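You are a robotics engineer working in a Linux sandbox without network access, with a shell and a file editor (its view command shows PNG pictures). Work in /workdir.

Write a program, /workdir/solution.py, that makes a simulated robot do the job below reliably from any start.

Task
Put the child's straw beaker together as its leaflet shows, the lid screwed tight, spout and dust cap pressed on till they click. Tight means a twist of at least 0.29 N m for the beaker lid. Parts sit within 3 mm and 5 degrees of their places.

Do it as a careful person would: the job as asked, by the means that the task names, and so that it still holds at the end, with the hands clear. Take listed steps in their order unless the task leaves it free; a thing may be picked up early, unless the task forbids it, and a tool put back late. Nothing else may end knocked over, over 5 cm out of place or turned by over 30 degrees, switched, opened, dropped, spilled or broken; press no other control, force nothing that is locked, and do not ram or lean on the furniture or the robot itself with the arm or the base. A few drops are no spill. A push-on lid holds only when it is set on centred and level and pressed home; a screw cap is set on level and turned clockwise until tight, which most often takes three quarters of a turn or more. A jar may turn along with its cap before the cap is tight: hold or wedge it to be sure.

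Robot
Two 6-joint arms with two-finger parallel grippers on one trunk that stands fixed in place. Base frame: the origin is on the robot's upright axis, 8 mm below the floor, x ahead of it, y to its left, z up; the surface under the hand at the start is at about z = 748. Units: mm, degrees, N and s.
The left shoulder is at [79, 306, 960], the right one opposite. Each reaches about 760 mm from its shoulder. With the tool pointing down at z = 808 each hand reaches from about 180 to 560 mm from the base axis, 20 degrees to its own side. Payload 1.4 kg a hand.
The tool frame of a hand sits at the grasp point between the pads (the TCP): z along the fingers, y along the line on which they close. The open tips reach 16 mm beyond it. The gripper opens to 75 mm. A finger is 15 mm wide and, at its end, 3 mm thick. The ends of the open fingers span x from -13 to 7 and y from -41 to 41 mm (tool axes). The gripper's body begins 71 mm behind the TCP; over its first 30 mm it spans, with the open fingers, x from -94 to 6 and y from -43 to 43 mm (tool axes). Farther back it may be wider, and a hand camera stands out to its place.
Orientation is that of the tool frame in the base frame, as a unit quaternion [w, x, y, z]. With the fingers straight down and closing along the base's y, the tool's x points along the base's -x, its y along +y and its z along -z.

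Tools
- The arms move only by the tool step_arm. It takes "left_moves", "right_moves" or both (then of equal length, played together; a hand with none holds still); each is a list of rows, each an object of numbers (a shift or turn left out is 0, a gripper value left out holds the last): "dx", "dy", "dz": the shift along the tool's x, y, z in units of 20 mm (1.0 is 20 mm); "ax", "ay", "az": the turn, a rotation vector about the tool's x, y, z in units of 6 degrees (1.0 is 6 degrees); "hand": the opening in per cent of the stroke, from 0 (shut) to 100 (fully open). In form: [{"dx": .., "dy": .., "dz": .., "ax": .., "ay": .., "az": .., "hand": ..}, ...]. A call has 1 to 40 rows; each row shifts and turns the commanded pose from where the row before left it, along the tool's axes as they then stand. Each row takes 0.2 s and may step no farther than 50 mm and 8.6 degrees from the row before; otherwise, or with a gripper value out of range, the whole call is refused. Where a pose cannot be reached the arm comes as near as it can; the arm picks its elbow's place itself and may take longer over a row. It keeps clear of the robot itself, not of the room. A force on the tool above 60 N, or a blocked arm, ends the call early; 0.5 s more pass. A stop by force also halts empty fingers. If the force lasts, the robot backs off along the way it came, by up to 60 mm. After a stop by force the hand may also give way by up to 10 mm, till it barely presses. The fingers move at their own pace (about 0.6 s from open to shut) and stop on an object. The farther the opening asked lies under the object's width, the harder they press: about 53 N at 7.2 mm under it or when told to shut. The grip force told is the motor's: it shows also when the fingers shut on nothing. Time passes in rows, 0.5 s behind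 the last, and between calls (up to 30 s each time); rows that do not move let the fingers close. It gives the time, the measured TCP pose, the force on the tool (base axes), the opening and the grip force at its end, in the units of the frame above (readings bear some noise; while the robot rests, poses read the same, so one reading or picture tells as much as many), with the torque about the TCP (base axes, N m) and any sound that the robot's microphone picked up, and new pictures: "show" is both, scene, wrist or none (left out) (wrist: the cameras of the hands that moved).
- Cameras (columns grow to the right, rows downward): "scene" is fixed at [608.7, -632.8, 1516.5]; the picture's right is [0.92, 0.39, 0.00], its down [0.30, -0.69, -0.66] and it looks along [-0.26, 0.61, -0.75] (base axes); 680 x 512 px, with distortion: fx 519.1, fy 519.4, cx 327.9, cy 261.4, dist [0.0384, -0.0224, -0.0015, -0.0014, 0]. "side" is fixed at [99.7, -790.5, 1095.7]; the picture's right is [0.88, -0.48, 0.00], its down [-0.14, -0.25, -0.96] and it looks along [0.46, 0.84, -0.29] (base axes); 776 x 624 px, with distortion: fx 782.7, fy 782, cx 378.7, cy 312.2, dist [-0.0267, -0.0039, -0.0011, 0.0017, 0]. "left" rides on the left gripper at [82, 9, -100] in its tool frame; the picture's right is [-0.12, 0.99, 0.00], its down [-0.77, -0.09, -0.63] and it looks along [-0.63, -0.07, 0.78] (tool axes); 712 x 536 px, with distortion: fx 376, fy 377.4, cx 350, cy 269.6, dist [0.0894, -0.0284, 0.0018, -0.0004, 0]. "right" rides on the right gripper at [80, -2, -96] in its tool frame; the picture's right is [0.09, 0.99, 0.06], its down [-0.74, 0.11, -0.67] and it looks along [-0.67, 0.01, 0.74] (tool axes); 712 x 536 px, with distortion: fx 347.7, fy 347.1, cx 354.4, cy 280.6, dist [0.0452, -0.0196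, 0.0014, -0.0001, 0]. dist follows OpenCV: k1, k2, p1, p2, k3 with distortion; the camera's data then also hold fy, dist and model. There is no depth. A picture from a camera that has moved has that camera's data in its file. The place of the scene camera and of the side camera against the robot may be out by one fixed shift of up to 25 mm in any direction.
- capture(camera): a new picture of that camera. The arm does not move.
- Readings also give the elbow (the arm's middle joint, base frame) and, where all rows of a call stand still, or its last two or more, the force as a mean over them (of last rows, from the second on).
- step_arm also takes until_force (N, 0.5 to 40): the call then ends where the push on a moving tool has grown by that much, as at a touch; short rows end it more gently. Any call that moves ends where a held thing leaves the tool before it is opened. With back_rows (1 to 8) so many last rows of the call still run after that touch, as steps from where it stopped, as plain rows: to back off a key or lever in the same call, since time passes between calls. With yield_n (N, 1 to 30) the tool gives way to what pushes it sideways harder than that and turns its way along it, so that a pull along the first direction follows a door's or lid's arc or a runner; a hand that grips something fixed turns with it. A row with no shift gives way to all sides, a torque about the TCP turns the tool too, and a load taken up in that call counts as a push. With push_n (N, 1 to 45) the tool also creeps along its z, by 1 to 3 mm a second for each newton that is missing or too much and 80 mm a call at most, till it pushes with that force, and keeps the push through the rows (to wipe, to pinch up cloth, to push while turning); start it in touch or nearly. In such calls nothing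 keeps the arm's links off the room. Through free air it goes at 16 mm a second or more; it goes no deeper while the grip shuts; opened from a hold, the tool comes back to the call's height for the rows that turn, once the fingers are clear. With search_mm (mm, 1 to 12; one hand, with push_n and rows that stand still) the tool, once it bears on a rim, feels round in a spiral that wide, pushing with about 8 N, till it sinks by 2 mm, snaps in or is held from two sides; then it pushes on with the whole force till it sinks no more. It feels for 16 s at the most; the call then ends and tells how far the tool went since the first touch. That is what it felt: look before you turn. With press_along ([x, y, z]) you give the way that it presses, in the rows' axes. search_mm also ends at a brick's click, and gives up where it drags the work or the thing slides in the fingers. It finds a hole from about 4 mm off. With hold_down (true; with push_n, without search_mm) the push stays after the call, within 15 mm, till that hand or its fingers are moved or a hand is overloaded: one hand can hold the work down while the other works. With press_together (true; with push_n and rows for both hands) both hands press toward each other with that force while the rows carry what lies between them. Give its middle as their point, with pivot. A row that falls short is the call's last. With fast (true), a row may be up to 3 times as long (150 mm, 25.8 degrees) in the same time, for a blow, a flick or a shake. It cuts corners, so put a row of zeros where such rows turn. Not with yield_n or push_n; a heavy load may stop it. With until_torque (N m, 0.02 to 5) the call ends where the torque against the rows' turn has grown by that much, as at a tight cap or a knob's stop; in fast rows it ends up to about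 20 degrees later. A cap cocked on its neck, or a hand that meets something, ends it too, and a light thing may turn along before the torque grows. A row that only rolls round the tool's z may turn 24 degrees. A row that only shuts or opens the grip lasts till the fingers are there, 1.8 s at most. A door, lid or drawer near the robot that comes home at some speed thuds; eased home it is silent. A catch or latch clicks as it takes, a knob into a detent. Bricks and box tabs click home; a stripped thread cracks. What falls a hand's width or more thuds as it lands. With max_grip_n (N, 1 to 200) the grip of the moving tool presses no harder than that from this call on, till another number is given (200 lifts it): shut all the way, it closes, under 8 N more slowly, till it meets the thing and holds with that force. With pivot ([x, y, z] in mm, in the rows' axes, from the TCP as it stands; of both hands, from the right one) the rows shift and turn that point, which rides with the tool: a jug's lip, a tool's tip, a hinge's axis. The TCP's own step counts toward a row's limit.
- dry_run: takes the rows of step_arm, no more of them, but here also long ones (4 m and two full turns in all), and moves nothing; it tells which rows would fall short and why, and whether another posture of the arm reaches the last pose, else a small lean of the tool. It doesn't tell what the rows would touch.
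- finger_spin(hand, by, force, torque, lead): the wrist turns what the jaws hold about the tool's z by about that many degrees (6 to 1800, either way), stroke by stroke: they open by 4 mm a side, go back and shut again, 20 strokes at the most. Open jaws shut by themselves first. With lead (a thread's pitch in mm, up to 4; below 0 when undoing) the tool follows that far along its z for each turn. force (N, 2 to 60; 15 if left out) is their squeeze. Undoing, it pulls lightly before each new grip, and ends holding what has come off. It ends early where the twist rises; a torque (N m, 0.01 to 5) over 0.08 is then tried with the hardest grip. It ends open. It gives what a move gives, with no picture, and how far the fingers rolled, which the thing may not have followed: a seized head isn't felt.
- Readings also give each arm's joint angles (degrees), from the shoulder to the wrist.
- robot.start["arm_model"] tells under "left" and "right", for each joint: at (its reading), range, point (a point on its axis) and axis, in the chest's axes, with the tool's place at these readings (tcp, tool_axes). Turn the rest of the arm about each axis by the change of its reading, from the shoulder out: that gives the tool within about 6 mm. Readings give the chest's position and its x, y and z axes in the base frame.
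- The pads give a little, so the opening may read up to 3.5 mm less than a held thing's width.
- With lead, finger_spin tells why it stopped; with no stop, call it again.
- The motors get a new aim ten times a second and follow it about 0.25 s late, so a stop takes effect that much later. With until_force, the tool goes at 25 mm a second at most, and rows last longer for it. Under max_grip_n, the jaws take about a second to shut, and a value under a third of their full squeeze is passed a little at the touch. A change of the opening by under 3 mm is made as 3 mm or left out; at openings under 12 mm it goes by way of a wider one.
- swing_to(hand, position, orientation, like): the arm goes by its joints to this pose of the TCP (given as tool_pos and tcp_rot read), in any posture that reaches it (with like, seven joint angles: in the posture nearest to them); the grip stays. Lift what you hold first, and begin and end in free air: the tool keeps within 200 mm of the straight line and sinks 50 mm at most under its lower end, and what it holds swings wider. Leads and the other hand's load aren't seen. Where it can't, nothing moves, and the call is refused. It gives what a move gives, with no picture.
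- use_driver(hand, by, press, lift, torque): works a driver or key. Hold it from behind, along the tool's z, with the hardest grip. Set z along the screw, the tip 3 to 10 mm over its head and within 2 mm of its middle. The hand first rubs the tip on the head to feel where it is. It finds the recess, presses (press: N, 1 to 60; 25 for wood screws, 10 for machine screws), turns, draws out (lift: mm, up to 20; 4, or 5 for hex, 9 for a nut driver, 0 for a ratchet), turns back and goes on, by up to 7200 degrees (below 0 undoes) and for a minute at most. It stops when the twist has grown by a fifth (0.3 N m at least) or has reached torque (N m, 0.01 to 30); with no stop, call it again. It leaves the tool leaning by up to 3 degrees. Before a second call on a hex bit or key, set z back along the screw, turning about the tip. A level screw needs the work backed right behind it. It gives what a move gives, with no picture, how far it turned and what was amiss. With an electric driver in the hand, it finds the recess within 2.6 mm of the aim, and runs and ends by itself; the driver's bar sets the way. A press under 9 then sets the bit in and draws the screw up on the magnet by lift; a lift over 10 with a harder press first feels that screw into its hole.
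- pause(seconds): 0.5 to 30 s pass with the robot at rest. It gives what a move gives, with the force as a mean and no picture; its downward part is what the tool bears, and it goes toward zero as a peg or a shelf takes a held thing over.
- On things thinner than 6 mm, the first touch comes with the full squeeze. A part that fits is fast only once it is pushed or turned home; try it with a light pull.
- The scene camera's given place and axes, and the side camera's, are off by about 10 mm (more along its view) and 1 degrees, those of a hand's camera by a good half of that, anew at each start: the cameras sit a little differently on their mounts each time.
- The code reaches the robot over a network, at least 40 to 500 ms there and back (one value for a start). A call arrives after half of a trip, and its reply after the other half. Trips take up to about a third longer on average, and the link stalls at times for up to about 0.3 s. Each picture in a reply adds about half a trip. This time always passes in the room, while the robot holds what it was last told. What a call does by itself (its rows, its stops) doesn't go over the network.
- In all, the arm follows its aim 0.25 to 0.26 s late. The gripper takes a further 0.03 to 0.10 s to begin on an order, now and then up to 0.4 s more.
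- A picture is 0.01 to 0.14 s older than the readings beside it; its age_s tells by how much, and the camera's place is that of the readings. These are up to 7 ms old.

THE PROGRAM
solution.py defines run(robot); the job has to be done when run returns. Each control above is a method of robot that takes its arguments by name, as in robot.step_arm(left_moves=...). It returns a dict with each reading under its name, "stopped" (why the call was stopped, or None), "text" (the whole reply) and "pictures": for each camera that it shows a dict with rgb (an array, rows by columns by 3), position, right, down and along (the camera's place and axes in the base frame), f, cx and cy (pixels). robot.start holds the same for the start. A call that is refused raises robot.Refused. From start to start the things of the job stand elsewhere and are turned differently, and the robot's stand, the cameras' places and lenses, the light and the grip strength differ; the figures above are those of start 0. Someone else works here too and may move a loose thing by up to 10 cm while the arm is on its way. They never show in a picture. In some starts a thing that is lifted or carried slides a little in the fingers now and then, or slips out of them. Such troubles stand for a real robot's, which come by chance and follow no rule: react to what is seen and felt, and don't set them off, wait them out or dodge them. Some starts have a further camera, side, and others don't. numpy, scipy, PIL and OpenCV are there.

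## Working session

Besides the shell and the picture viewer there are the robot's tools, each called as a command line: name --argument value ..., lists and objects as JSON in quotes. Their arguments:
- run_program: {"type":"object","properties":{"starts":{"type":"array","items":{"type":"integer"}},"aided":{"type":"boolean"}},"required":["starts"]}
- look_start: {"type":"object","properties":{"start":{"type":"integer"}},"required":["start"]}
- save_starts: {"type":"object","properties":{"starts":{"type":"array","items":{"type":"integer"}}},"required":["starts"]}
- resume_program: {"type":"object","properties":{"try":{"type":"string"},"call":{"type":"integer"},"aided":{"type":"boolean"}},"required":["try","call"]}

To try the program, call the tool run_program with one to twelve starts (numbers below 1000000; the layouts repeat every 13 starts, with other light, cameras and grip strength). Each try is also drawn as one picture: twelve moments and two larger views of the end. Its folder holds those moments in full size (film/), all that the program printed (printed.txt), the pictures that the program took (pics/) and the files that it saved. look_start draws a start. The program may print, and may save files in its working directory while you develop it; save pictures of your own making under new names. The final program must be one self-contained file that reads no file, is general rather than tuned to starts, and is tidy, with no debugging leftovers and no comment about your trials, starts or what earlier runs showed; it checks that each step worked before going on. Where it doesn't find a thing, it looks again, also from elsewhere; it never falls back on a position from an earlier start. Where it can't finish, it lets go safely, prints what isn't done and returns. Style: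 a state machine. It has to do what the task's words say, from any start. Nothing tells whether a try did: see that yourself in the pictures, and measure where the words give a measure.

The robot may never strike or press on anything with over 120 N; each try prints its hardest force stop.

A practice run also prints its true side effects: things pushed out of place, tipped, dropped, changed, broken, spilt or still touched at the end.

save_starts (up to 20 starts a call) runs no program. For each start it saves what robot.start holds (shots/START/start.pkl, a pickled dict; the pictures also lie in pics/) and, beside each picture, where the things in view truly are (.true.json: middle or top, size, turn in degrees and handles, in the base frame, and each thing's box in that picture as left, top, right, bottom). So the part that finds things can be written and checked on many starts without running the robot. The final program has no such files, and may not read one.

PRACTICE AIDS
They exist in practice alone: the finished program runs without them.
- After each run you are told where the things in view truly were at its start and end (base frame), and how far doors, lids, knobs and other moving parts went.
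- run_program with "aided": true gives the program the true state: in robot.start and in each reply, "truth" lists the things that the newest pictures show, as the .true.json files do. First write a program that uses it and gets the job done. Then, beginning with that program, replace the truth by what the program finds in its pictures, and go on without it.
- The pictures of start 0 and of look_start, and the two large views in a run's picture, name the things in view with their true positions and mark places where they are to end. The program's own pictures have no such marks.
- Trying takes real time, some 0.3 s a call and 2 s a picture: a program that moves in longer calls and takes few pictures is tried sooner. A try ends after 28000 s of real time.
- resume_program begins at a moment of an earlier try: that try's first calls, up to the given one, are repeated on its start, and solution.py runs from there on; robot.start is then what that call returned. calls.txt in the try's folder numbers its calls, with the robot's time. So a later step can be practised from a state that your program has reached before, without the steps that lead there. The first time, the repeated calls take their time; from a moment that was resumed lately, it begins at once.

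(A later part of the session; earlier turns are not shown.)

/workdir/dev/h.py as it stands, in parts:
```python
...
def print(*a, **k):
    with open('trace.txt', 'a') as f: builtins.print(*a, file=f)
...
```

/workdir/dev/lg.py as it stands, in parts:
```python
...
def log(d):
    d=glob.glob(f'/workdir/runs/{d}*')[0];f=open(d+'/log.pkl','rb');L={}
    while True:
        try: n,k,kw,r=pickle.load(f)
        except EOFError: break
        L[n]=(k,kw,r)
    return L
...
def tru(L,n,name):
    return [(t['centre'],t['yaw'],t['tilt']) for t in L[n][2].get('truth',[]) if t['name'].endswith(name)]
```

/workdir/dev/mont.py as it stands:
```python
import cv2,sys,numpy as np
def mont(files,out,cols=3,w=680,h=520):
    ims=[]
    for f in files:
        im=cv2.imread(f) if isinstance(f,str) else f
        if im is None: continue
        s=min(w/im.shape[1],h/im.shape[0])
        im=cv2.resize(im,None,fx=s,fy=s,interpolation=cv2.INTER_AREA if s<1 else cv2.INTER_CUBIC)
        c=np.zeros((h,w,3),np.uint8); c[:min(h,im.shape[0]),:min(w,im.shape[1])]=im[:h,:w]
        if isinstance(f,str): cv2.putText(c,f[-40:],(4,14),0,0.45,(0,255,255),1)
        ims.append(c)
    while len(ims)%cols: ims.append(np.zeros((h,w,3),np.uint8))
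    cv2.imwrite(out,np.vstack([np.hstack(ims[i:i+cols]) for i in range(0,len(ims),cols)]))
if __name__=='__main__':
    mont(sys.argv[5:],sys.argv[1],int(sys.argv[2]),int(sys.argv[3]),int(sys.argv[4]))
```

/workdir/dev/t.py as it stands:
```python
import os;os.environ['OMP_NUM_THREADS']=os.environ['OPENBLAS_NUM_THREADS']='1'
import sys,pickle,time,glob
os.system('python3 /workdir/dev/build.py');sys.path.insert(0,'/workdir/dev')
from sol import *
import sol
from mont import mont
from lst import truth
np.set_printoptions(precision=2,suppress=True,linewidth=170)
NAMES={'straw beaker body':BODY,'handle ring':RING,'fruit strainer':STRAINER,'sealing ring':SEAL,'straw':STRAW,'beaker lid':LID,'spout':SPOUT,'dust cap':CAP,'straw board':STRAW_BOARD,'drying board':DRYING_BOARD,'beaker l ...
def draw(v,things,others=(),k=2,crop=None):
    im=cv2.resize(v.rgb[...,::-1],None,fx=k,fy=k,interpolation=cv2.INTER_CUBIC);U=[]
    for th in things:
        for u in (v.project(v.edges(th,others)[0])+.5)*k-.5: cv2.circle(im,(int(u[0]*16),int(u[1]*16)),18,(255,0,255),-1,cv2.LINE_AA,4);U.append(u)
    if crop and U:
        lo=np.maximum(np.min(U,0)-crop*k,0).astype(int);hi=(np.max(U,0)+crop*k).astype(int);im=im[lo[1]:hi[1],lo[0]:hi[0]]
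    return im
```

```bash
cd /workdir/runs/023_start4 && python3 ../../dev/mont.py /tmp/m.png 4 380 380 t157_c* t186_c* t220_c* t223_c*; cd ../../dev; python3 -c "
from lg import *
L=log('023_start4')
for n in (157,186,189,192,195,217,220,223,237,259,262,338): print(n,[tru(L,n,k) or tru(L,n-1,k) for k in ('body','strainer','sealing ring')])"
```

```text
157 [[([430.0, -123.0, 787.0], -154.0, 0)], [([429.0, -123.0, 811.0], 61.0, 0)], [([535.0, 86.0, 761.0], 52.0, 0)]]
186 [[([430.0, -123.0, 787.0], -154.0, 0)], [([429.0, -123.0, 811.0], 61.0, 0)], [([432.0, -125.0, 847.0], 18.0, 1)]]
189 [[([430.0, -123.0, 787.0], -154.0, 0)], [([429.0, -123.0, 811.0], 61.0, 0)], [([431.0, -124.0, 840.0], 18.0, 0)]]
192 [[([430.0, -123.0, 787.0], -154.0, 0)], [([429.0, -123.0, 811.0], 61.0, 0)], [([431.0, -125.0, 839.0], 18.0, 0)]]
195 [[([430.0, -123.0, 787.0], -154.0, 0)], [([429.0, -123.0, 811.0], 61.0, 0)], [([432.0, -126.0, 846.0], 18.0, 0)]]
217 [[([430.0, -123.0, 787.0], -154.0, 0)], [([429.0, -123.0, 811.0], 61.0, 0)], [([432.0, -124.0, 839.0], 18.0, 1)]]
220 [[([430.0, -123.0, 787.0], -154.0, 0)], [([429.0, -123.0, 811.0], 61.0, 0)], [([432.0, -125.0, 840.0], 18.0, 1)]]
223 [[([430.0, -123.0, 787.0], -154.0, 0)], [([429.0, -123.0, 811.0], 61.0, 0)], [([434.0, -128.0, 849.0], 18.0, 3)]]
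237 [[([430.0, -123.0, 787.0], -154.0, 0)], [([429.0, -123.0, 811.0], 61.0, 0)], [([430.0, -124.0, 847.0], 18.0, 1)]]
259 [[([430.0, -124.0, 787.0], -154.0, 0)], [([429.0, -123.0, 811.0], 61.0, 0)], [([433.0, -125.0, 839.0], 18.0, 2)]]
262 [[([430.0, -124.0, 787.0], -154.0, 0)], [([429.0, -123.0, 811.0], 61.0, 0)], [([434.0, -126.0, 846.0], 18.0, 2)]]
338 [[([430.0, -124.0, 787.0], -154.0, 0)], [([430.0, -123.0, 811.0], 60.0, 0)], [([432.0, -127.0, 847.0], 17.0, 1)]]
```

View /tmp/m.png

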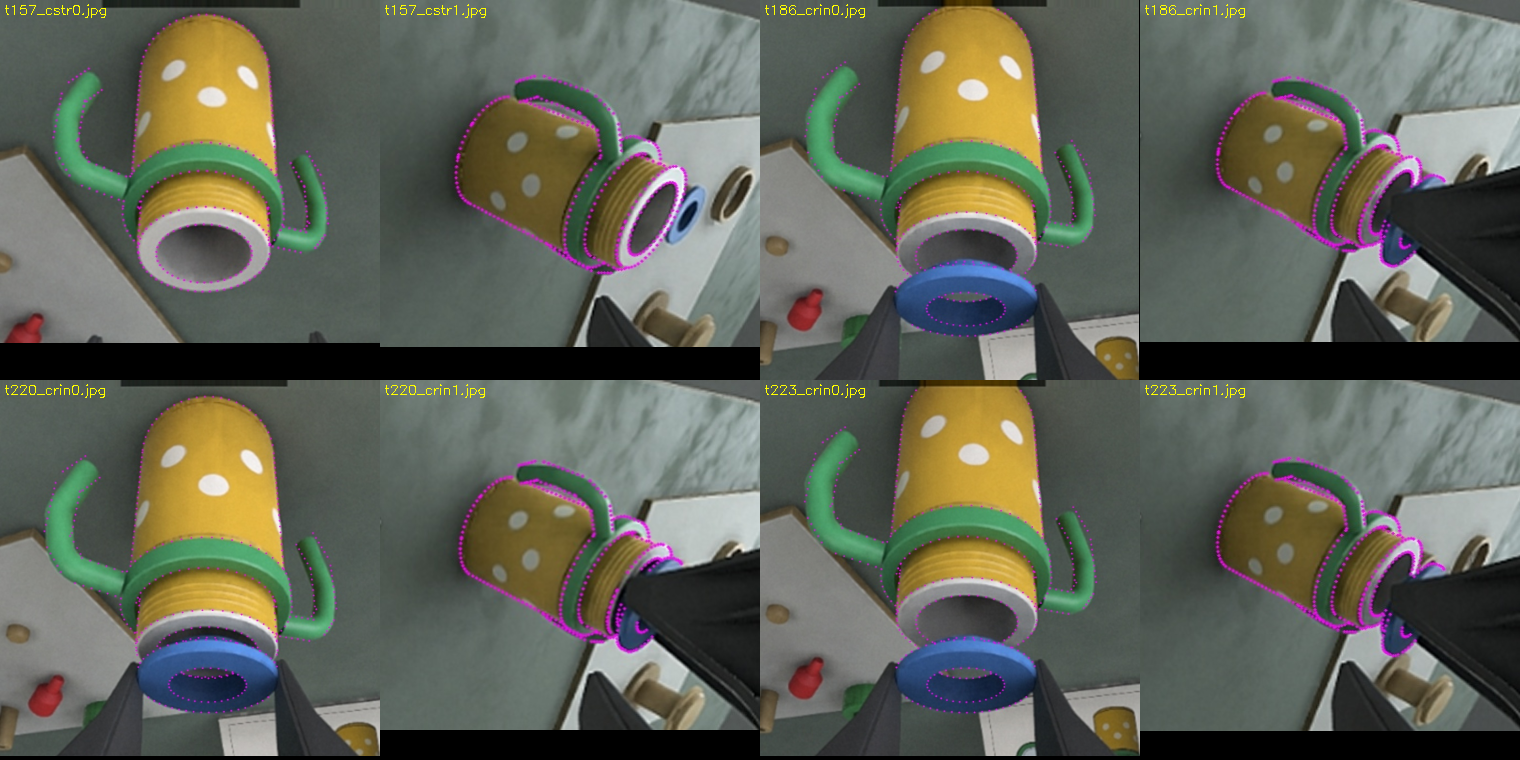

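```bash
cd /workdir && wc -l src/*.py && cat src/a_geometry.py src/b_shapes.py
```

```text
   308 src/a_geometry.py
   371 src/b_shapes.py
   278 src/c_vision.py
   178 src/d_arm.py
   339 src/e_world.py
   237 src/f_planning.py
   563 src/g_job.py
  2274 total
"""Puts a child's straw beaker together with two soft arms.

The hand cameras measure everything by fitting models of the parts to the edges in their
pictures. A state machine (Job, at the end) takes the parts in the leaflet's order: it finds
one, picks it up, turns it over if need be, sets it on, makes it fast and checks the result.

Lengths are in mm and angles in radians. A pose is a 4 x 4 matrix.
"""
import enum
import itertools
from collections import Counter
from contextlib import suppress
from dataclasses import dataclass
from functools import cache, cached_property
from typing import NamedTuple

import cv2
import numpy as np
from scipy import ndimage
from scipy.spatial import ConvexHull, cKDTree
from scipy.spatial.transform import Rotation

# ------------------------------------------------------------------------------------------------
# Geometry
# ------------------------------------------------------------------------------------------------

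DEG = np.pi / 180
X, Y, Z = np.eye(3)
DOWN = np.diag([-1.0, 1.0, -1.0, 1.0])
norm = np.linalg.norm
inv = np.linalg.inv


def unit(v):
    return v / (norm(v, axis=-1, keepdims=True) + 1e-12)


def dot(a, b):
    return (a * b).sum(-1)


def shift(v):
    """The pose, or the poses, that only shift by v."""
    v = np.asarray(v, float)
    pose = np.tile(np.eye(4), v.shape[:-1] + (1, 1))
    pose[..., :3, 3] = v
    return pose


def turn(axis, angle=1.0):
    """The pose, or the poses, that turn by the rotation vector axis * angle."""
    vector = np.asarray(angle, float)[..., None] * axis
    pose = shift(np.zeros_like(vector))
    matrices = Rotation.from_rotvec(vector.reshape(-1, 3)).as_matrix()
    pose[..., :3, :3] = matrices.reshape(vector.shape + (3,))
    return pose


def about(point, rotation):
    """The same rotation, with its axis through the point."""
    return shift(point) @ rotation @ shift(-np.asarray(point))


def place(pose, points):
    """Points given in a pose's frame, in the outer frame."""
    return points @ np.swapaxes(pose[..., :3, :3], -1, -2) + pose[..., None, :3, 3]


def nudged(pose, step):
    """The pose shifted by step[:3] and turned about its origin by step[3:], in outer axes."""
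    return shift(step[:3]) @ about(pose[:3, 3], turn(step[3:])) @ pose


def offset(pose, origin):
    """The step that nudges origin onto pose."""
    rotation = Rotation.from_matrix(pose[:3, :3] @ origin[:3, :3].T)
    return np.r_[pose[:3, 3] - origin[:3, 3], rotation.as_rotvec()]


def tilt(pose):
    """How far a pose's z axis leans from straight up."""
    return np.arccos(np.clip(pose[..., 2, 2], -1, 1))


def swing(source, target):
    """The least rotation that takes one direction onto another."""
    axis = np.cross(source, target)
    angle = np.arctan2(norm(axis), source @ target)
    return turn(unit(axis if norm(axis) > 1e-9 else np.cross(source, X + Y)), angle)


def straight(start, end, step=10.0, angle=5 * DEG):
    """Evenly spaced poses on the straight way from start to end, without the start."""
    change = offset(end, start)
    count = int(max(norm(change[:3]) / step, norm(change[3:]) / angle)) + 1
    return np.array([nudged(start, change * (i + 1) / count) for i in range(count)])


def beads(line, spacing):
    """Evenly spread points on a polyline, and the number of the segment that each lies on."""
    line = np.asarray(line, float)
    steps = np.diff(line, axis=0)
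    counts = (norm(steps, axis=1) / spacing).astype(int) + 1
    segment = np.repeat(np.arange(len(steps)), counts)
    share = np.concatenate([(np.arange(n) + 0.5) / n for n in counts])
    return line[segment] + steps[segment] * share[:, None], segment


def camera_pose(picture):
    """A camera's pose as read: x to the picture's right, y down it and z along the sight."""
    axes = Rotation.from_matrix(np.c_[picture["right"], picture["down"], picture["along"]])
    return shift(picture["position"]) @ turn(axes.as_rotvec())


def leeway(distance, degrees):
    """The six standard deviations of a pose; each argument is one number or three."""
    return np.r_[np.ones(3) * distance, np.ones(3) * degrees * DEG]


def circle(count):
    """Evenly spread level unit vectors."""
    angles = np.arange(count) * 2 * np.pi / count
    return np.c_[np.cos(angles), np.sin(angles), np.zeros(count)]


def span(reach, step):
    return np.arange(-reach, reach + step / 2, step)


def grid(*axes):
    """All combinations of the axes' values, one a row."""
    return np.stack(np.meshgrid(*axes, indexing="ij"), -1).reshape(-1, len(axes)).astype(float)


class Problem:
    """A linear least-squares problem over some unknowns, each of which has several values."""

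    def __init__(self, unknowns):
        self.unknowns = unknowns
        self.columns = {}
        self.terms = []
        self.size = 0
        self.inverse = None

    def add(self, error, slopes, spread):
        """Asks that the sum of slopes[unknown] @ step[unknown] be error.

        spread is the rows' covariance matrix, or their standard deviations.
        """
        slopes = {key: slope for key, slope in slopes.items() if key in self.unknowns}
        if not slopes:
            return
        for key, slope in slopes.items():
            if key not in self.columns:
                self.columns[key] = self.size + np.arange(slope.shape[1])
                self.size += slope.shape[1]
        rows = np.hstack(list(slopes.values()))
        weighted = rows.T @ inv(spread) if np.ndim(spread) == 2 else rows.T / np.square(spread)
        columns = np.concatenate([self.columns[key] for key in slopes])
        self.terms.append((columns, weighted @ rows, weighted @ error))

    def solve(self):
        matrix, vector = 1e-6 * np.eye(self.size), np.zeros(self.size)
        for columns, block, part in self.terms:
            matrix[np.ix_(columns, columns)] += block
            vector[columns] += part
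        self.inverse = inv(matrix)
        step = self.inverse @ vector
        return {key: step[columns] for key, columns in self.columns.items()}

    def covariance(self, key):
        block = self.inverse[np.ix_(self.columns[key], self.columns[key])]
        return (block + block.T) / 2


# ------------------------------------------------------------------------------------------------
# Kinematics
# ------------------------------------------------------------------------------------------------

SIDES = {"left": 1, "right": -1}
SHOULDER_OFFSET, UPPER_ARM, FOREARM, WRIST = 20.0, 264.0, (245.0, 60.0), 74.0
TCP = np.array([44.0, 0.0, 166.3])
JOINT_AXES = (Z, Y, Y, Y, X, -Z)
JOINT_STEPS = ((0, 0, 0), (SHOULDER_OFFSET, 0, 0), (0, 0, UPPER_ARM), (FOREARM[0], 0, FOREARM[1]),
               (0, 0, -WRIST), (0, 0, 0))
JOINT_ZERO = DEG * np.array([0, 0, 90, 90, 0, 0])
JOINT_LOW = DEG * np.array([-110, -25, 19, -83, -82, -113])
JOINT_HIGH = DEG * np.array([110, 112, 165, 84.5, 82, 113])


def chain(joints):
    """The frames of the six joints and of the tool, from the arm's base."""
    joints = np.asarray(joints)
    frame, frames = np.eye(4), []
    for i, (step, axis) in enumerate(zip(JOINT_STEPS, JOINT_AXES)):
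        frame = frame @ shift(step) @ turn(axis, joints[..., i] - JOINT_ZERO[i])
        frames.append(frame)
    return np.stack(frames + [frame @ DOWN @ shift(TCP)], -3)


def solve_joints(tool):
    """The joint angles, elbow up, for tool poses given from the arm's base.

    A pose too far away gives a stretched elbow, which lies outside the joints' range.
    """
    rotation = tool[..., :3, :3]
    wrist = tool[..., :3, 3] - rotation @ TCP
    yaw = np.arctan2(wrist[..., 1], wrist[..., 0])
    local = turn(Z, -yaw)[..., :3, :3] @ rotation
    sway = np.arcsin(np.clip(local[..., 1, 2], -1, 1))
    pitch = np.arctan2(-local[..., 0, 2], -local[..., 2, 2])
    roll = np.arctan2(local[..., 1, 0], local[..., 1, 1])
    out = np.hypot(wrist[..., 0], wrist[..., 1]) - SHOULDER_OFFSET + WRIST * np.sin(pitch)
    up = wrist[..., 2] + WRIST * np.cos(pitch)
    fore = np.hypot(*FOREARM)
    cosine = (out ** 2 + up ** 2 - UPPER_ARM ** 2 - fore ** 2) / (2 * UPPER_ARM * fore)
    bend = np.arccos(np.clip(cosine, -1, 1))
    lift = np.arctan2(out, up) - np.arctan2(fore * np.sin(bend), UPPER_ARM + fore * np.cos(bend))
    elbow = bend + np.arctan2(FOREARM[1], FOREARM[0])
    return np.stack([yaw, lift, elbow, pitch + np.pi - lift - elbow, sway, roll], -1)


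def hinge_slopes(axes, pivots, point):
    """How a frame at the point shifts and turns for a turn about each axis: 6 rows."""
    return np.vstack([np.cross(axes, point - pivots).T, np.transpose(axes)])


def joint_slopes(frames, point):
    axes = np.einsum("ijk,ik->ij", frames[:6, :3, :3], JOINT_AXES)
    return hinge_slopes(axes, frames[:6, :3, 3], point)


class Calibration:
    """How one arm and its camera differ from their readings, as learnt from pictures.

    The values are, in turn: the shift and turn of the arm's base (6) and of the camera on its
    bracket (6), and for each joint its zero error, sag, play and two terms of gear ripple.
    """

    MEAN = np.r_[np.zeros(18), DEG * np.array([0, .05, .03, .4, .4, 0, -.14, 0, 0, 0, -.04, -.03]),
                 np.zeros(12)]
    SPREAD = np.r_[9, 4, 4, DEG * np.array([.3, 1, .1]), leeway(0.5, 0.3),
                   DEG * np.array([.6, .6, .6, 3, 3, 3.5, 1e-3, .03, .03, .25, .3, 1e-3]),
                   np.full(6, .03 * DEG), np.full(12, .12 * DEG)]
    SCATTER = DEG * np.array([.08, .05, .05, .1, .08, .05])
    LINK_WEIGHTS = np.array([0, 0, 12, 5, 7, 3, 3.5])

    def __init__(self, side, bracket):
        self.root = shift([60.0, 300.0 * side, 960.0])
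        self.bracket = bracket
        self.values = self.expected = self.MEAN
        self.spread = self.SPREAD

    def expect(self, problem):
        problem.add(self.expected - self.values, {self: np.eye(len(self.values))}, self.spread)

    def nudge(self, step):
        self.values = self.values + step

    @property
    def base(self):
        return nudged(self.root, self.values[:6])

    @property
    def mount(self):
        """The camera's pose in the tool's frame."""
        return nudged(np.eye(4), self.values[6:12]) @ self.bracket

    def causes(self, joints, sense):
        """What each kind of joint error is proportional to; sense is the way each last moved."""
        frames = chain(joints)
        places = frames[..., :3, 3]
        loads = []
        for i, axis in enumerate(JOINT_AXES):
            lever = self.LINK_WEIGHTS[i:] @ (places[..., i:, :] - places[..., i:i + 1, :]) / 1000
            loads.append(dot(np.cross(lever, -Z), frames[..., i, :3, :3] @ axis))
        ones = np.ones_like(joints)
        return np.stack([ones, np.stack(loads, -1), sense * ones, np.sin(2 * joints),
                         np.cos(2 * joints)], -2)

    def error(self, joints, sense=0.0):
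        return (self.causes(joints, sense) * self.values[12:].reshape(5, 6)).sum(-2)

    def frames(self, joints, sense=0.0):
        """Where the joints and the tool truly are at these readings."""
        return self.base @ chain(joints + self.error(joints, sense))

    def tool(self, joints, sense=0.0):
        return self.frames(joints, sense)[..., 6, :, :]

    def joints(self, tool, sense=0.0):
        """The readings at which the tool truly has these poses."""
        true = solve_joints(inv(self.base) @ tool)
        return true - self.error(true - self.values[12:18], sense)

    def camera(self, joints, sense):
        """The camera's expected pose, its slopes by the values, and its scatter."""
        frames = self.frames(joints, sense)
        pose = frames[6] @ self.mount
        eye, axes = pose[:3, 3], frames[6, :3, :3]
        by_joint = joint_slopes(frames, eye)
        slopes = [np.eye(6, 3), hinge_slopes(np.eye(3), frames[0, :3, 3], eye),
                  np.eye(6, 3) @ axes, hinge_slopes(axes.T, frames[6, :3, 3], eye)]
        slopes += [by_joint * cause for cause in self.causes(joints, sense)]
        floor = np.diag(leeway(0.2, 0.06) ** 2)
        return pose, np.hstack(slopes), (by_joint * self.SCATTER ** 2) @ by_joint.T + floor


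# ------------------------------------------------------------------------------------------------
# Shapes. edges(eye) gives points on a shape's edges, the edges' directions and the way out of the
# material; meets(points, rays) tells which lines of sight meet it before and behind the points.
# ------------------------------------------------------------------------------------------------


class Lathe:
    """A solid of revolution. Its profile of (radius, height) runs with the material on its left."""

    def __init__(self, profile, creases=(), at=(0, 0)):
        self.profile = np.array(profile, float)
        self.at = np.r_[at, 0.0]
        self.steps = np.diff(self.profile, axis=0)
        self.normals = unit(self.steps[:, ::-1] * [1, -1])
        counts = (12 + 1.6 * self.profile[1:-1, 0]).astype(int)
        self.corner = np.repeat(np.arange(1, len(self.steps)), counts)
        self.spokes = np.vstack([circle(n) for n in counts])
        self.convex = (dot(self.normals[:-1], self.steps[1:]) < 0)[self.corner - 1]
        self.crease = np.isin(self.corner, creases)
        walls, segment = beads(self.profile, 3.0)
        outward = self.steps[segment, 1] > 2.5
        self.walls, self.wall = np.tile(walls[outward], (2, 1)), np.tile(segment[outward], 2)

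    @staticmethod
    def spun(spokes, section):
        return spokes * section[..., :1] + Z * section[..., 1:]

    def edges(self, eye):
        eye = eye - self.at
        rims = self.spun(self.spokes, self.profile[self.corner])
        before = self.spun(self.spokes, self.normals[self.corner - 1])
        after = self.spun(self.spokes, self.normals[self.corner])
        facing = (dot(eye - rims, before) > 0).astype(int) + (dot(eye - rims, after) > 0)
        shown = (self.convex & (facing == 1)) | (self.crease & (facing == 2))
        normal = self.normals[self.wall]
        cosine = dot(normal, self.walls - [0, eye[2]]) / (normal[:, 0] * norm(eye[:2]) + 1e-9)
        side = np.repeat([1, -1], len(cosine) // 2)
        angle = np.arctan2(eye[1], eye[0]) + side * np.arccos(np.clip(cosine, -1, 1))
        spokes = np.c_[np.cos(angle), np.sin(angle), 0 * angle]
        keep = np.r_[shown, np.abs(cosine) < 0.98]
        points = np.r_[rims, self.spun(spokes, self.walls)] + self.at
        along = np.r_[np.cross(Z, self.spokes), self.spun(spokes, self.steps[self.wall])]
        out = np.r_[unit(before + after), self.spun(spokes, normal)]
        return points[keep], along[keep], out[keep]

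    def meets(self, points, rays):
        points = points - self.at
        radius, height = self.profile[:-1].T
        rise = np.where(self.steps[:, 1] == 0, 1e-2, self.steps[:, 1])
        slope = self.steps[:, 0] / rise
        start, growth = radius + slope * (points[:, 2:] - height), slope * rays[:, 2:]
        a = dot(rays[:, :2], rays[:, :2])[:, None] - growth ** 2
        b = dot(points[:, :2], rays[:, :2])[:, None] - start * growth
        c = dot(points[:, :2], points[:, :2])[:, None] - start ** 2
        root = np.sqrt(np.maximum(b * b - a * c, 0))
        way = np.stack([root - b, -root - b]) / (a + 1e-12)
        share = (points[:, 2:] + way * rays[:, 2:] - height) / rise
        hit = (root > 0) & (share >= 0) & (share <= 1)
        return (hit & (way > 0)).any((0, 2)), (hit & (way < 0)).any((0, 2))

    def surface(self):
        section = np.r_[self.profile[1:-1], beads(self.profile, 4.0)[0]]
        return np.vstack([self.spun(circle(int(4 + 1.8 * s[0])), s) for s in section]) + self.at


class Tube:
    """A round bar bent along a polyline."""

    def __init__(self, line, radius):
        self.centres, segment = beads(line, 3.0)
        self.along = unit(np.diff(line, axis=0))[segment]
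        self.radius = radius

    def edges(self, eye):
        across = np.cross(self.along, unit(eye - self.centres))
        keep = np.tile(norm(across, axis=1) > 0.4, 2)
        out = unit(np.r_[across, -across])
        points = np.tile(self.centres, (2, 1)) + self.radius * out
        return points[keep], np.tile(self.along, (2, 1))[keep], out[keep]

    def meets(self, points, rays):
        to_centre = self.centres - points[:, None]
        way = dot(to_centre, rays[:, None])
        hit = dot(to_centre, to_centre) - way ** 2 < self.radius ** 2
        return (hit & (way > 0)).any(1), (hit & (way < 0)).any(1)

    def surface(self):
        sideways = np.cross(self.along, Y)
        return np.vstack([self.centres + self.radius * (c * sideways + s * Y)
                          for c, s, _ in circle(6)])


class Sheet:
    """A flat rectangle, given by its middle and its two half sides."""

    def __init__(self, middle, first, second):
        self.middle, self.halves = np.array(middle, float), np.array([first, second], float)
        corners = np.array([(1, 1), (-1, 1), (-1, -1), (1, -1), (1, 1)]) @ self.halves + middle
        self.points, segment = beads(corners, 6.0)
        self.along = np.diff(corners, axis=0)[segment]
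        self.normal = unit(np.cross(first, second))

    def edges(self, eye):
        return self.points, self.along, unit(np.cross(self.along, self.normal))

    def meets(self, points, rays):
        way = (self.middle - points) @ self.normal / (rays @ self.normal + 1e-12)
        spot = (points + way[:, None] * rays - self.middle) @ np.linalg.pinv(self.halves)
        return (np.abs(spot) < 1).all(1) & (way > 4), np.zeros(len(points), bool)

    def surface(self):
        ticks = [np.linspace(-1, 1, int(length / 4)) for length in norm(self.halves, axis=1)]
        return grid(*ticks) @ self.halves + self.middle


class Block:
    """A convex solid, given by its corners."""

    def __init__(self, corners, clear=False):
        self.corners, self.clear = np.array(corners, float), clear
        self.faces = np.unique(ConvexHull(self.corners).equations.round(4), axis=0).T

    def gap(self, points):
        """How far points lie outside it, at least."""
        return (points @ self.faces[:3] + self.faces[3]).max(-1)

    @staticmethod
    def edges(eye):
        return np.zeros((3, 0, 3))

    def meets(self, points, rays):
        rate = rays @ self.faces[:3]
        way = (1.5 - points @ self.faces[:3] - self.faces[3]) / (rate + 1e-12)
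        hit = np.where(rate < 0, way, 0).max(1) < np.where(rate > 0, way, np.inf).min(1)
        return hit & (not self.clear), np.zeros(len(points), bool)

    def surface(self):
        chords = itertools.combinations(self.corners, 2)
        return np.vstack([self.corners] + [beads(chord, 20.0)[0] for chord in chords])


class FingerOutline:
    """The outline that the fingers show to the hand's own camera, in the tool's frame."""

    LINE = np.array([(-55, 3.5, -34), (-25, 0.5, -7), (-3.2, -0.2, 15.9), (5.8, 0.5, 15.9),
                     (5.9, 2.8, 15.9), (5.9, 7.6, -11.2), (6, 19.4, -40)])

    def __init__(self, opening):
        points, segment = beads(self.LINE, 1.5)
        along = np.diff(self.LINE, axis=0)[segment]
        out = np.array([-Y, -Y, -Y, Z, Y, Y])[segment]
        self.outline = [np.r_[v, v * [1, -1, 1]] for v in (points + Y * opening / 2, along, out)]

    def edges(self, eye):
        return self.outline

    @staticmethod
    def meets(points, rays):
        return np.zeros((2, len(points)), bool)

    def surface(self):
        return self.outline[0]


class Grip(NamedTuple):
    """A round place where fingers can close on a thing; its axis leans from z toward x."""

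    height: float
    width: float
    x: float = 0.0
    lean: float = 0.0


@dataclass(eq=False)
class Model:
    """A kind of thing at its nominal size, with its foot at the origin and its axis along z."""

    name: str
    colour: str
    shapes: list
    seat: float = 0.0   # height of its foot over the beaker's, once it is fitted
    entry: float = 0.0  # the same where it first meets the parts below it
    drop: float = 0.0   # how far over its seat it is let go, so that the fingers stay clear
    grips: tuple = ()   # the first is preferred
    squeeze: float = 30.0
    play: float = 0.9   # how far off its axis it may come in
    button: float = 0.0  # height at which the fingertips press it home, if it is a push fit
    rests: tuple = ()   # degrees of tilt at which it can lie
    clear: bool = False  # whether its own edges show through it

    @cached_property
    def cloud(self):
        """Points all over its surface."""
        return np.vstack([shape.surface() for shape in self.shapes])

    @cached_property
    def ball(self):
        """The middle and the radius of a ball that holds it."""
        middle = (self.cloud.min(0) + self.cloud.max(0)) / 2
        return middle, norm(self.cloud - middle, axis=1).max()


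HANDLE = np.array([(31, 0, 54.1), (47.5, 0, 52.6), (54.7, 0, 42), (54.7, 0, 16.2), (47, 0, 2.5)])

BODY = Model("beaker body", "yellow", [
    Lathe([(0, 0), (25.8, 0), (29, 2.7), (29, 74.5), (28.5, 75.3), (24.6, 75.3), (24.6, 97.7),
           (23.9, 98.4), (21.3, 98.4), (21.3, 3), (0, 3)], creases=[8])],
    grips=(Grip(91, 49), Grip(62, 58)), rests=(0, 90))
RING = Model("handle ring", "green", [
    Lathe([(28, 50.4), (30.8, 50.4), (30.8, 57.7), (25.4, 57.7), (25.4, 50.4), (28, 50.4)]),
    Tube(HANDLE, 4.3), Tube(HANDLE * [-1, 1, 1], 4.3)],
    seat=24.9, entry=48.0, drop=3, rests=(0, 60, 180),
    grips=(Grip(54, 61.6), Grip(30, 8.6, 54.7), Grip(30, 8.6, -54.7),
           Grip(53, 8.6, 43, 95 * DEG), Grip(53, 8.6, -43, -95 * DEG)))
STRAINER = Model("fruit strainer", "white", [
    Lathe([(12, 0), (17.6, 0), (20.4, 3.9), (20.4, 49.8), (24.1, 49.8), (24.1, 51.5), (17.6, 51.5),
           (17.6, 3), (7, 3), (7, 0), (12, 0)], creases=[6])],
    seat=48.8, entry=98.4, drop=11, play=1.5, grips=(Grip(51, 48.2),), rests=(0, 86, 180))
SEAL = Model("sealing ring", "blue", [
    Lathe([(14, 0), (15.5, 0), (17, 2), (17, 6.3), (24.2, 6.3), (24.2, 9.3), (23.4, 9.9),
           (13.3, 9.9), (13.3, 0), (14, 0)], creases=[7])],
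    seat=94.0, entry=100.3, drop=2, grips=(Grip(11.5, 48.4),), squeeze=10, rests=(0, 180))
LID = Model("lid", "green", [
    Lathe([(15, 21), (25.3, 21), (25.3, 0), (29.2, 0), (29.8, 22.7), (29, 23.8), (18.2, 23.8),
           (18.2, 29.8), (14.7, 29.8), (14.7, 23.8), (8.1, 23.8), (8.1, 31.1), (4.4, 31.1),
           (4.4, 21), (15, 21)], creases=[8, 12])],
    seat=83.0, entry=103.9, drop=6, grips=(Grip(13, 59.6),), rests=(0, 90, 180))
STRAW = Model("straw", "white", [
    Lathe([(0, 0), (2.2, 0), (4, 3.6), (4, 104.3), (7.5, 104.3), (7.5, 113.4), (5.9, 115.4),
           (2.7, 115.4), (2.7, 110), (0, 110)], creases=[7])],
    seat=9.8, entry=114.1, drop=7, grips=(Grip(110, 15),), rests=(0, 88))
SPOUT = Model("spout", "red", [
    Lathe([(0, 19), (8.4, 19), (8.4, 0), (11.9, 0), (11.9, 19.5), (5.2, 26.6), (5.2, 38.8),
           (3.4, 41.7), (0, 41.7)], creases=[2, 4])],
    seat=106.8, entry=125.2, drop=9, button=26.6, grips=(Grip(14, 23.8), Grip(34, 10.4)),
    rests=(0, 90, 109))
CAP = Model("dust cap", "pale blue", [
    Lathe([(21, 0), (22, 0), (22, 4.3), (19.5, 4.3), (19.5, 0), (21, 0)]),
    Lathe([(22, 4.3), (22, 45), (18.6, 49.2), (0, 49.2)], creases=[1])],
    seat=106.8, entry=112.8, drop=2, button=49.2, play=0.5, grips=(Grip(33, 44),), squeeze=15,
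    rests=(0, 90, 180), clear=True)
LEAFLET_ORDER = (BODY, RING, STRAINER, SEAL, LID, STRAW, SPOUT, CAP)

BOARD_HALF, BOARD_TOP = 129.9, 8.0
BOARD_FACE = Sheet(Z * BOARD_TOP, X * BOARD_HALF, Y * BOARD_HALF)
PLAIN_BOARD = Model("board", "light", [BOARD_FACE])
STRAW_BOARD = Model("straw board", "any", [
    BOARD_FACE,
    Lathe([(0, 8), (7.3, 8), (7.3, 14.9), (6, 16.4), (0, 16.4)], at=(-60, -60)),
    Lathe([(0, 8), (10.8, 8), (10.8, 48.3), (4.4, 48.3), (4.4, 10), (0, 10)], [3], (60, 60))])
DRYING_BOARD = Model("drying board", "any", [
    BOARD_FACE,
    Lathe([(0, 8), (28.4, 8), (28.4, 15), (14, 15), (14, 58.9), (28.4, 58.9), (28.4, 61.8),
           (23.4, 61.8), (23.4, 66.6), (22.2, 68.5), (0, 68.5)], at=(0, 60)),
    Lathe([(23, 8), (25.6, 8), (25.6, 18.3), (21.4, 18.3), (21.4, 8), (23, 8)], [3], (-60, -60)),
    Lathe([(19, 8), (21.4, 8), (21.4, 22), (18, 22), (18, 8), (19, 8)], [3], (60, -60))])
LEAFLET = Model("leaflet", "light", [Sheet((0, -29, 133), (210, 0, 0), (0, 67, 132))])


@cache
def hand_model(opening):
    """The fingers at an opening, the gripper's body, the wrist and the camera."""
    tip = [(x, y, 16) for x in (-3, 6) for y in (0, 3)]
    waist = [(-30, 1, -11), (-30, 6, -11), (6, 1, -11), (6, 8.5, -11)]
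    heel = [(x, y, -57) for x in (-85, 6) for y in (3, 26)]
    fingers = [Block((np.array(corners) + Y * opening / 2) * [1, side, 1])
               for corners in (tip + waist, waist + heel) for side in (1, -1)]
    half = max(46, opening / 2 + 26)
    return Model("hand", "any", fingers + [
        Block(grid((-94, 8), (-half, half), (-101, -56))),
        Block(grid((-100, 12), (-56, 56), (-270, -125)), clear=True),
        Block(grid((0, 102), (-27, 27), (-122, -80)), clear=True)])


class Table:
    """What all things share: the height of the table top and the scale of their sizes."""

    def __init__(self, height):
        self.height, self.scale = self.expected = np.array([height, 1.0])

    def expect(self, problem):
        problem.add(self.expected - [self.height, self.scale], {self: np.eye(2)}, [12, 0.05])

    def nudge(self, step):
        self.height, self.scale = step + [self.height, self.scale]


class Thing:
    """A model at a pose, which is None while it isn't known.

    A fit holds it to the pose expected, within spread. What it carries (load) moves with it.
    """

    def __init__(self, model, table=None, pose=None):
        self.model, self.table = model, table
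        self.pose = self.expected = pose
        self.spread = leeway(10, 10)
        self.carrier, self.load = None, []

    @property
    def scale(self):
        return self.table.scale if self.table else 1.0

    @property
    def cloud(self):
        """Points all over its surface, in its own frame."""
        return self.model.cloud * self.scale

    @property
    def radius(self):
        return self.model.ball[1] * self.scale

    @property
    def middle(self):
        return self.pose[:3, 3] + self.pose[:3, :3] @ self.model.ball[0] * self.scale

    @property
    def points(self):
        """Points all over it and its load, in the base frame."""
        return np.vstack([place(thing.pose, thing.cloud) for thing in [self] + self.load])

    @property
    def grips(self):
        """Its round places for the fingers. A beaker with its lid on is taken by the lid."""
        model, rise = (LID, LID.seat) if LID in [t.model for t in self.load] else (self.model, 0)
        return [Grip(*self.scale * np.array([height + rise, width, x]), lean)
                for height, width, x, lean in model.grips]

    def move(self, pose):
        for thing in self.load:
            thing.pose = pose @ inv(self.pose) @ thing.pose
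        self.pose = pose

    def assume(self, pose, spread):
        self.move(pose)
        self.expected, self.spread = pose, spread

    def expect(self, problem):
        problem.add(offset(self.expected, self.pose), {self: np.eye(6)}, self.spread)
        if self.table and not self.model.rests:
            above = self.pose[2:3, 3] - self.table.height
            problem.add(-above, {self: np.eye(1, 6, 2), self.table: -np.eye(1, 2)}, 0.1)

    def nudge(self, step):
        self.move(nudged(self.pose, step))

    def local(self, points):
        return (points - self.pose[:3, 3]) @ self.pose[:3, :3] / self.scale

    def hides(self, eye, points):
        rays, to_middle = unit(points - eye), self.middle - eye
        way = rays @ to_middle
        near = (way > 0) & (to_middle @ to_middle - way ** 2 < self.radius ** 2)
        if near.any():
            points, rays = self.local(points[near]), -rays[near] @ self.pose[:3, :3]
            near[near] = np.any([shape.meets(points, rays)[0] for shape in self.model.shapes], 0)
        return near

    def edges(self, eye):
        """Its visible edge points, their normals across the sight, and which are its outline."""
        eye = self.local(eye)
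        points, along, out = map(np.vstack, zip(*[s.edges(eye) for s in self.model.shapes]))
        rays = unit(eye - points)
        hidden, backed = np.any([s.meets(points + 0.3 * out, rays) for s in self.model.shapes], 0)
        hidden &= not self.model.clear
        normals = unit(np.cross(along, rays))
        normals *= np.where(dot(normals, out) < 0, -1, 1)[:, None]
        return (place(self.pose, points[~hidden] * self.scale),
                normals[~hidden] @ self.pose[:3, :3].T, ~backed[~hidden])
```

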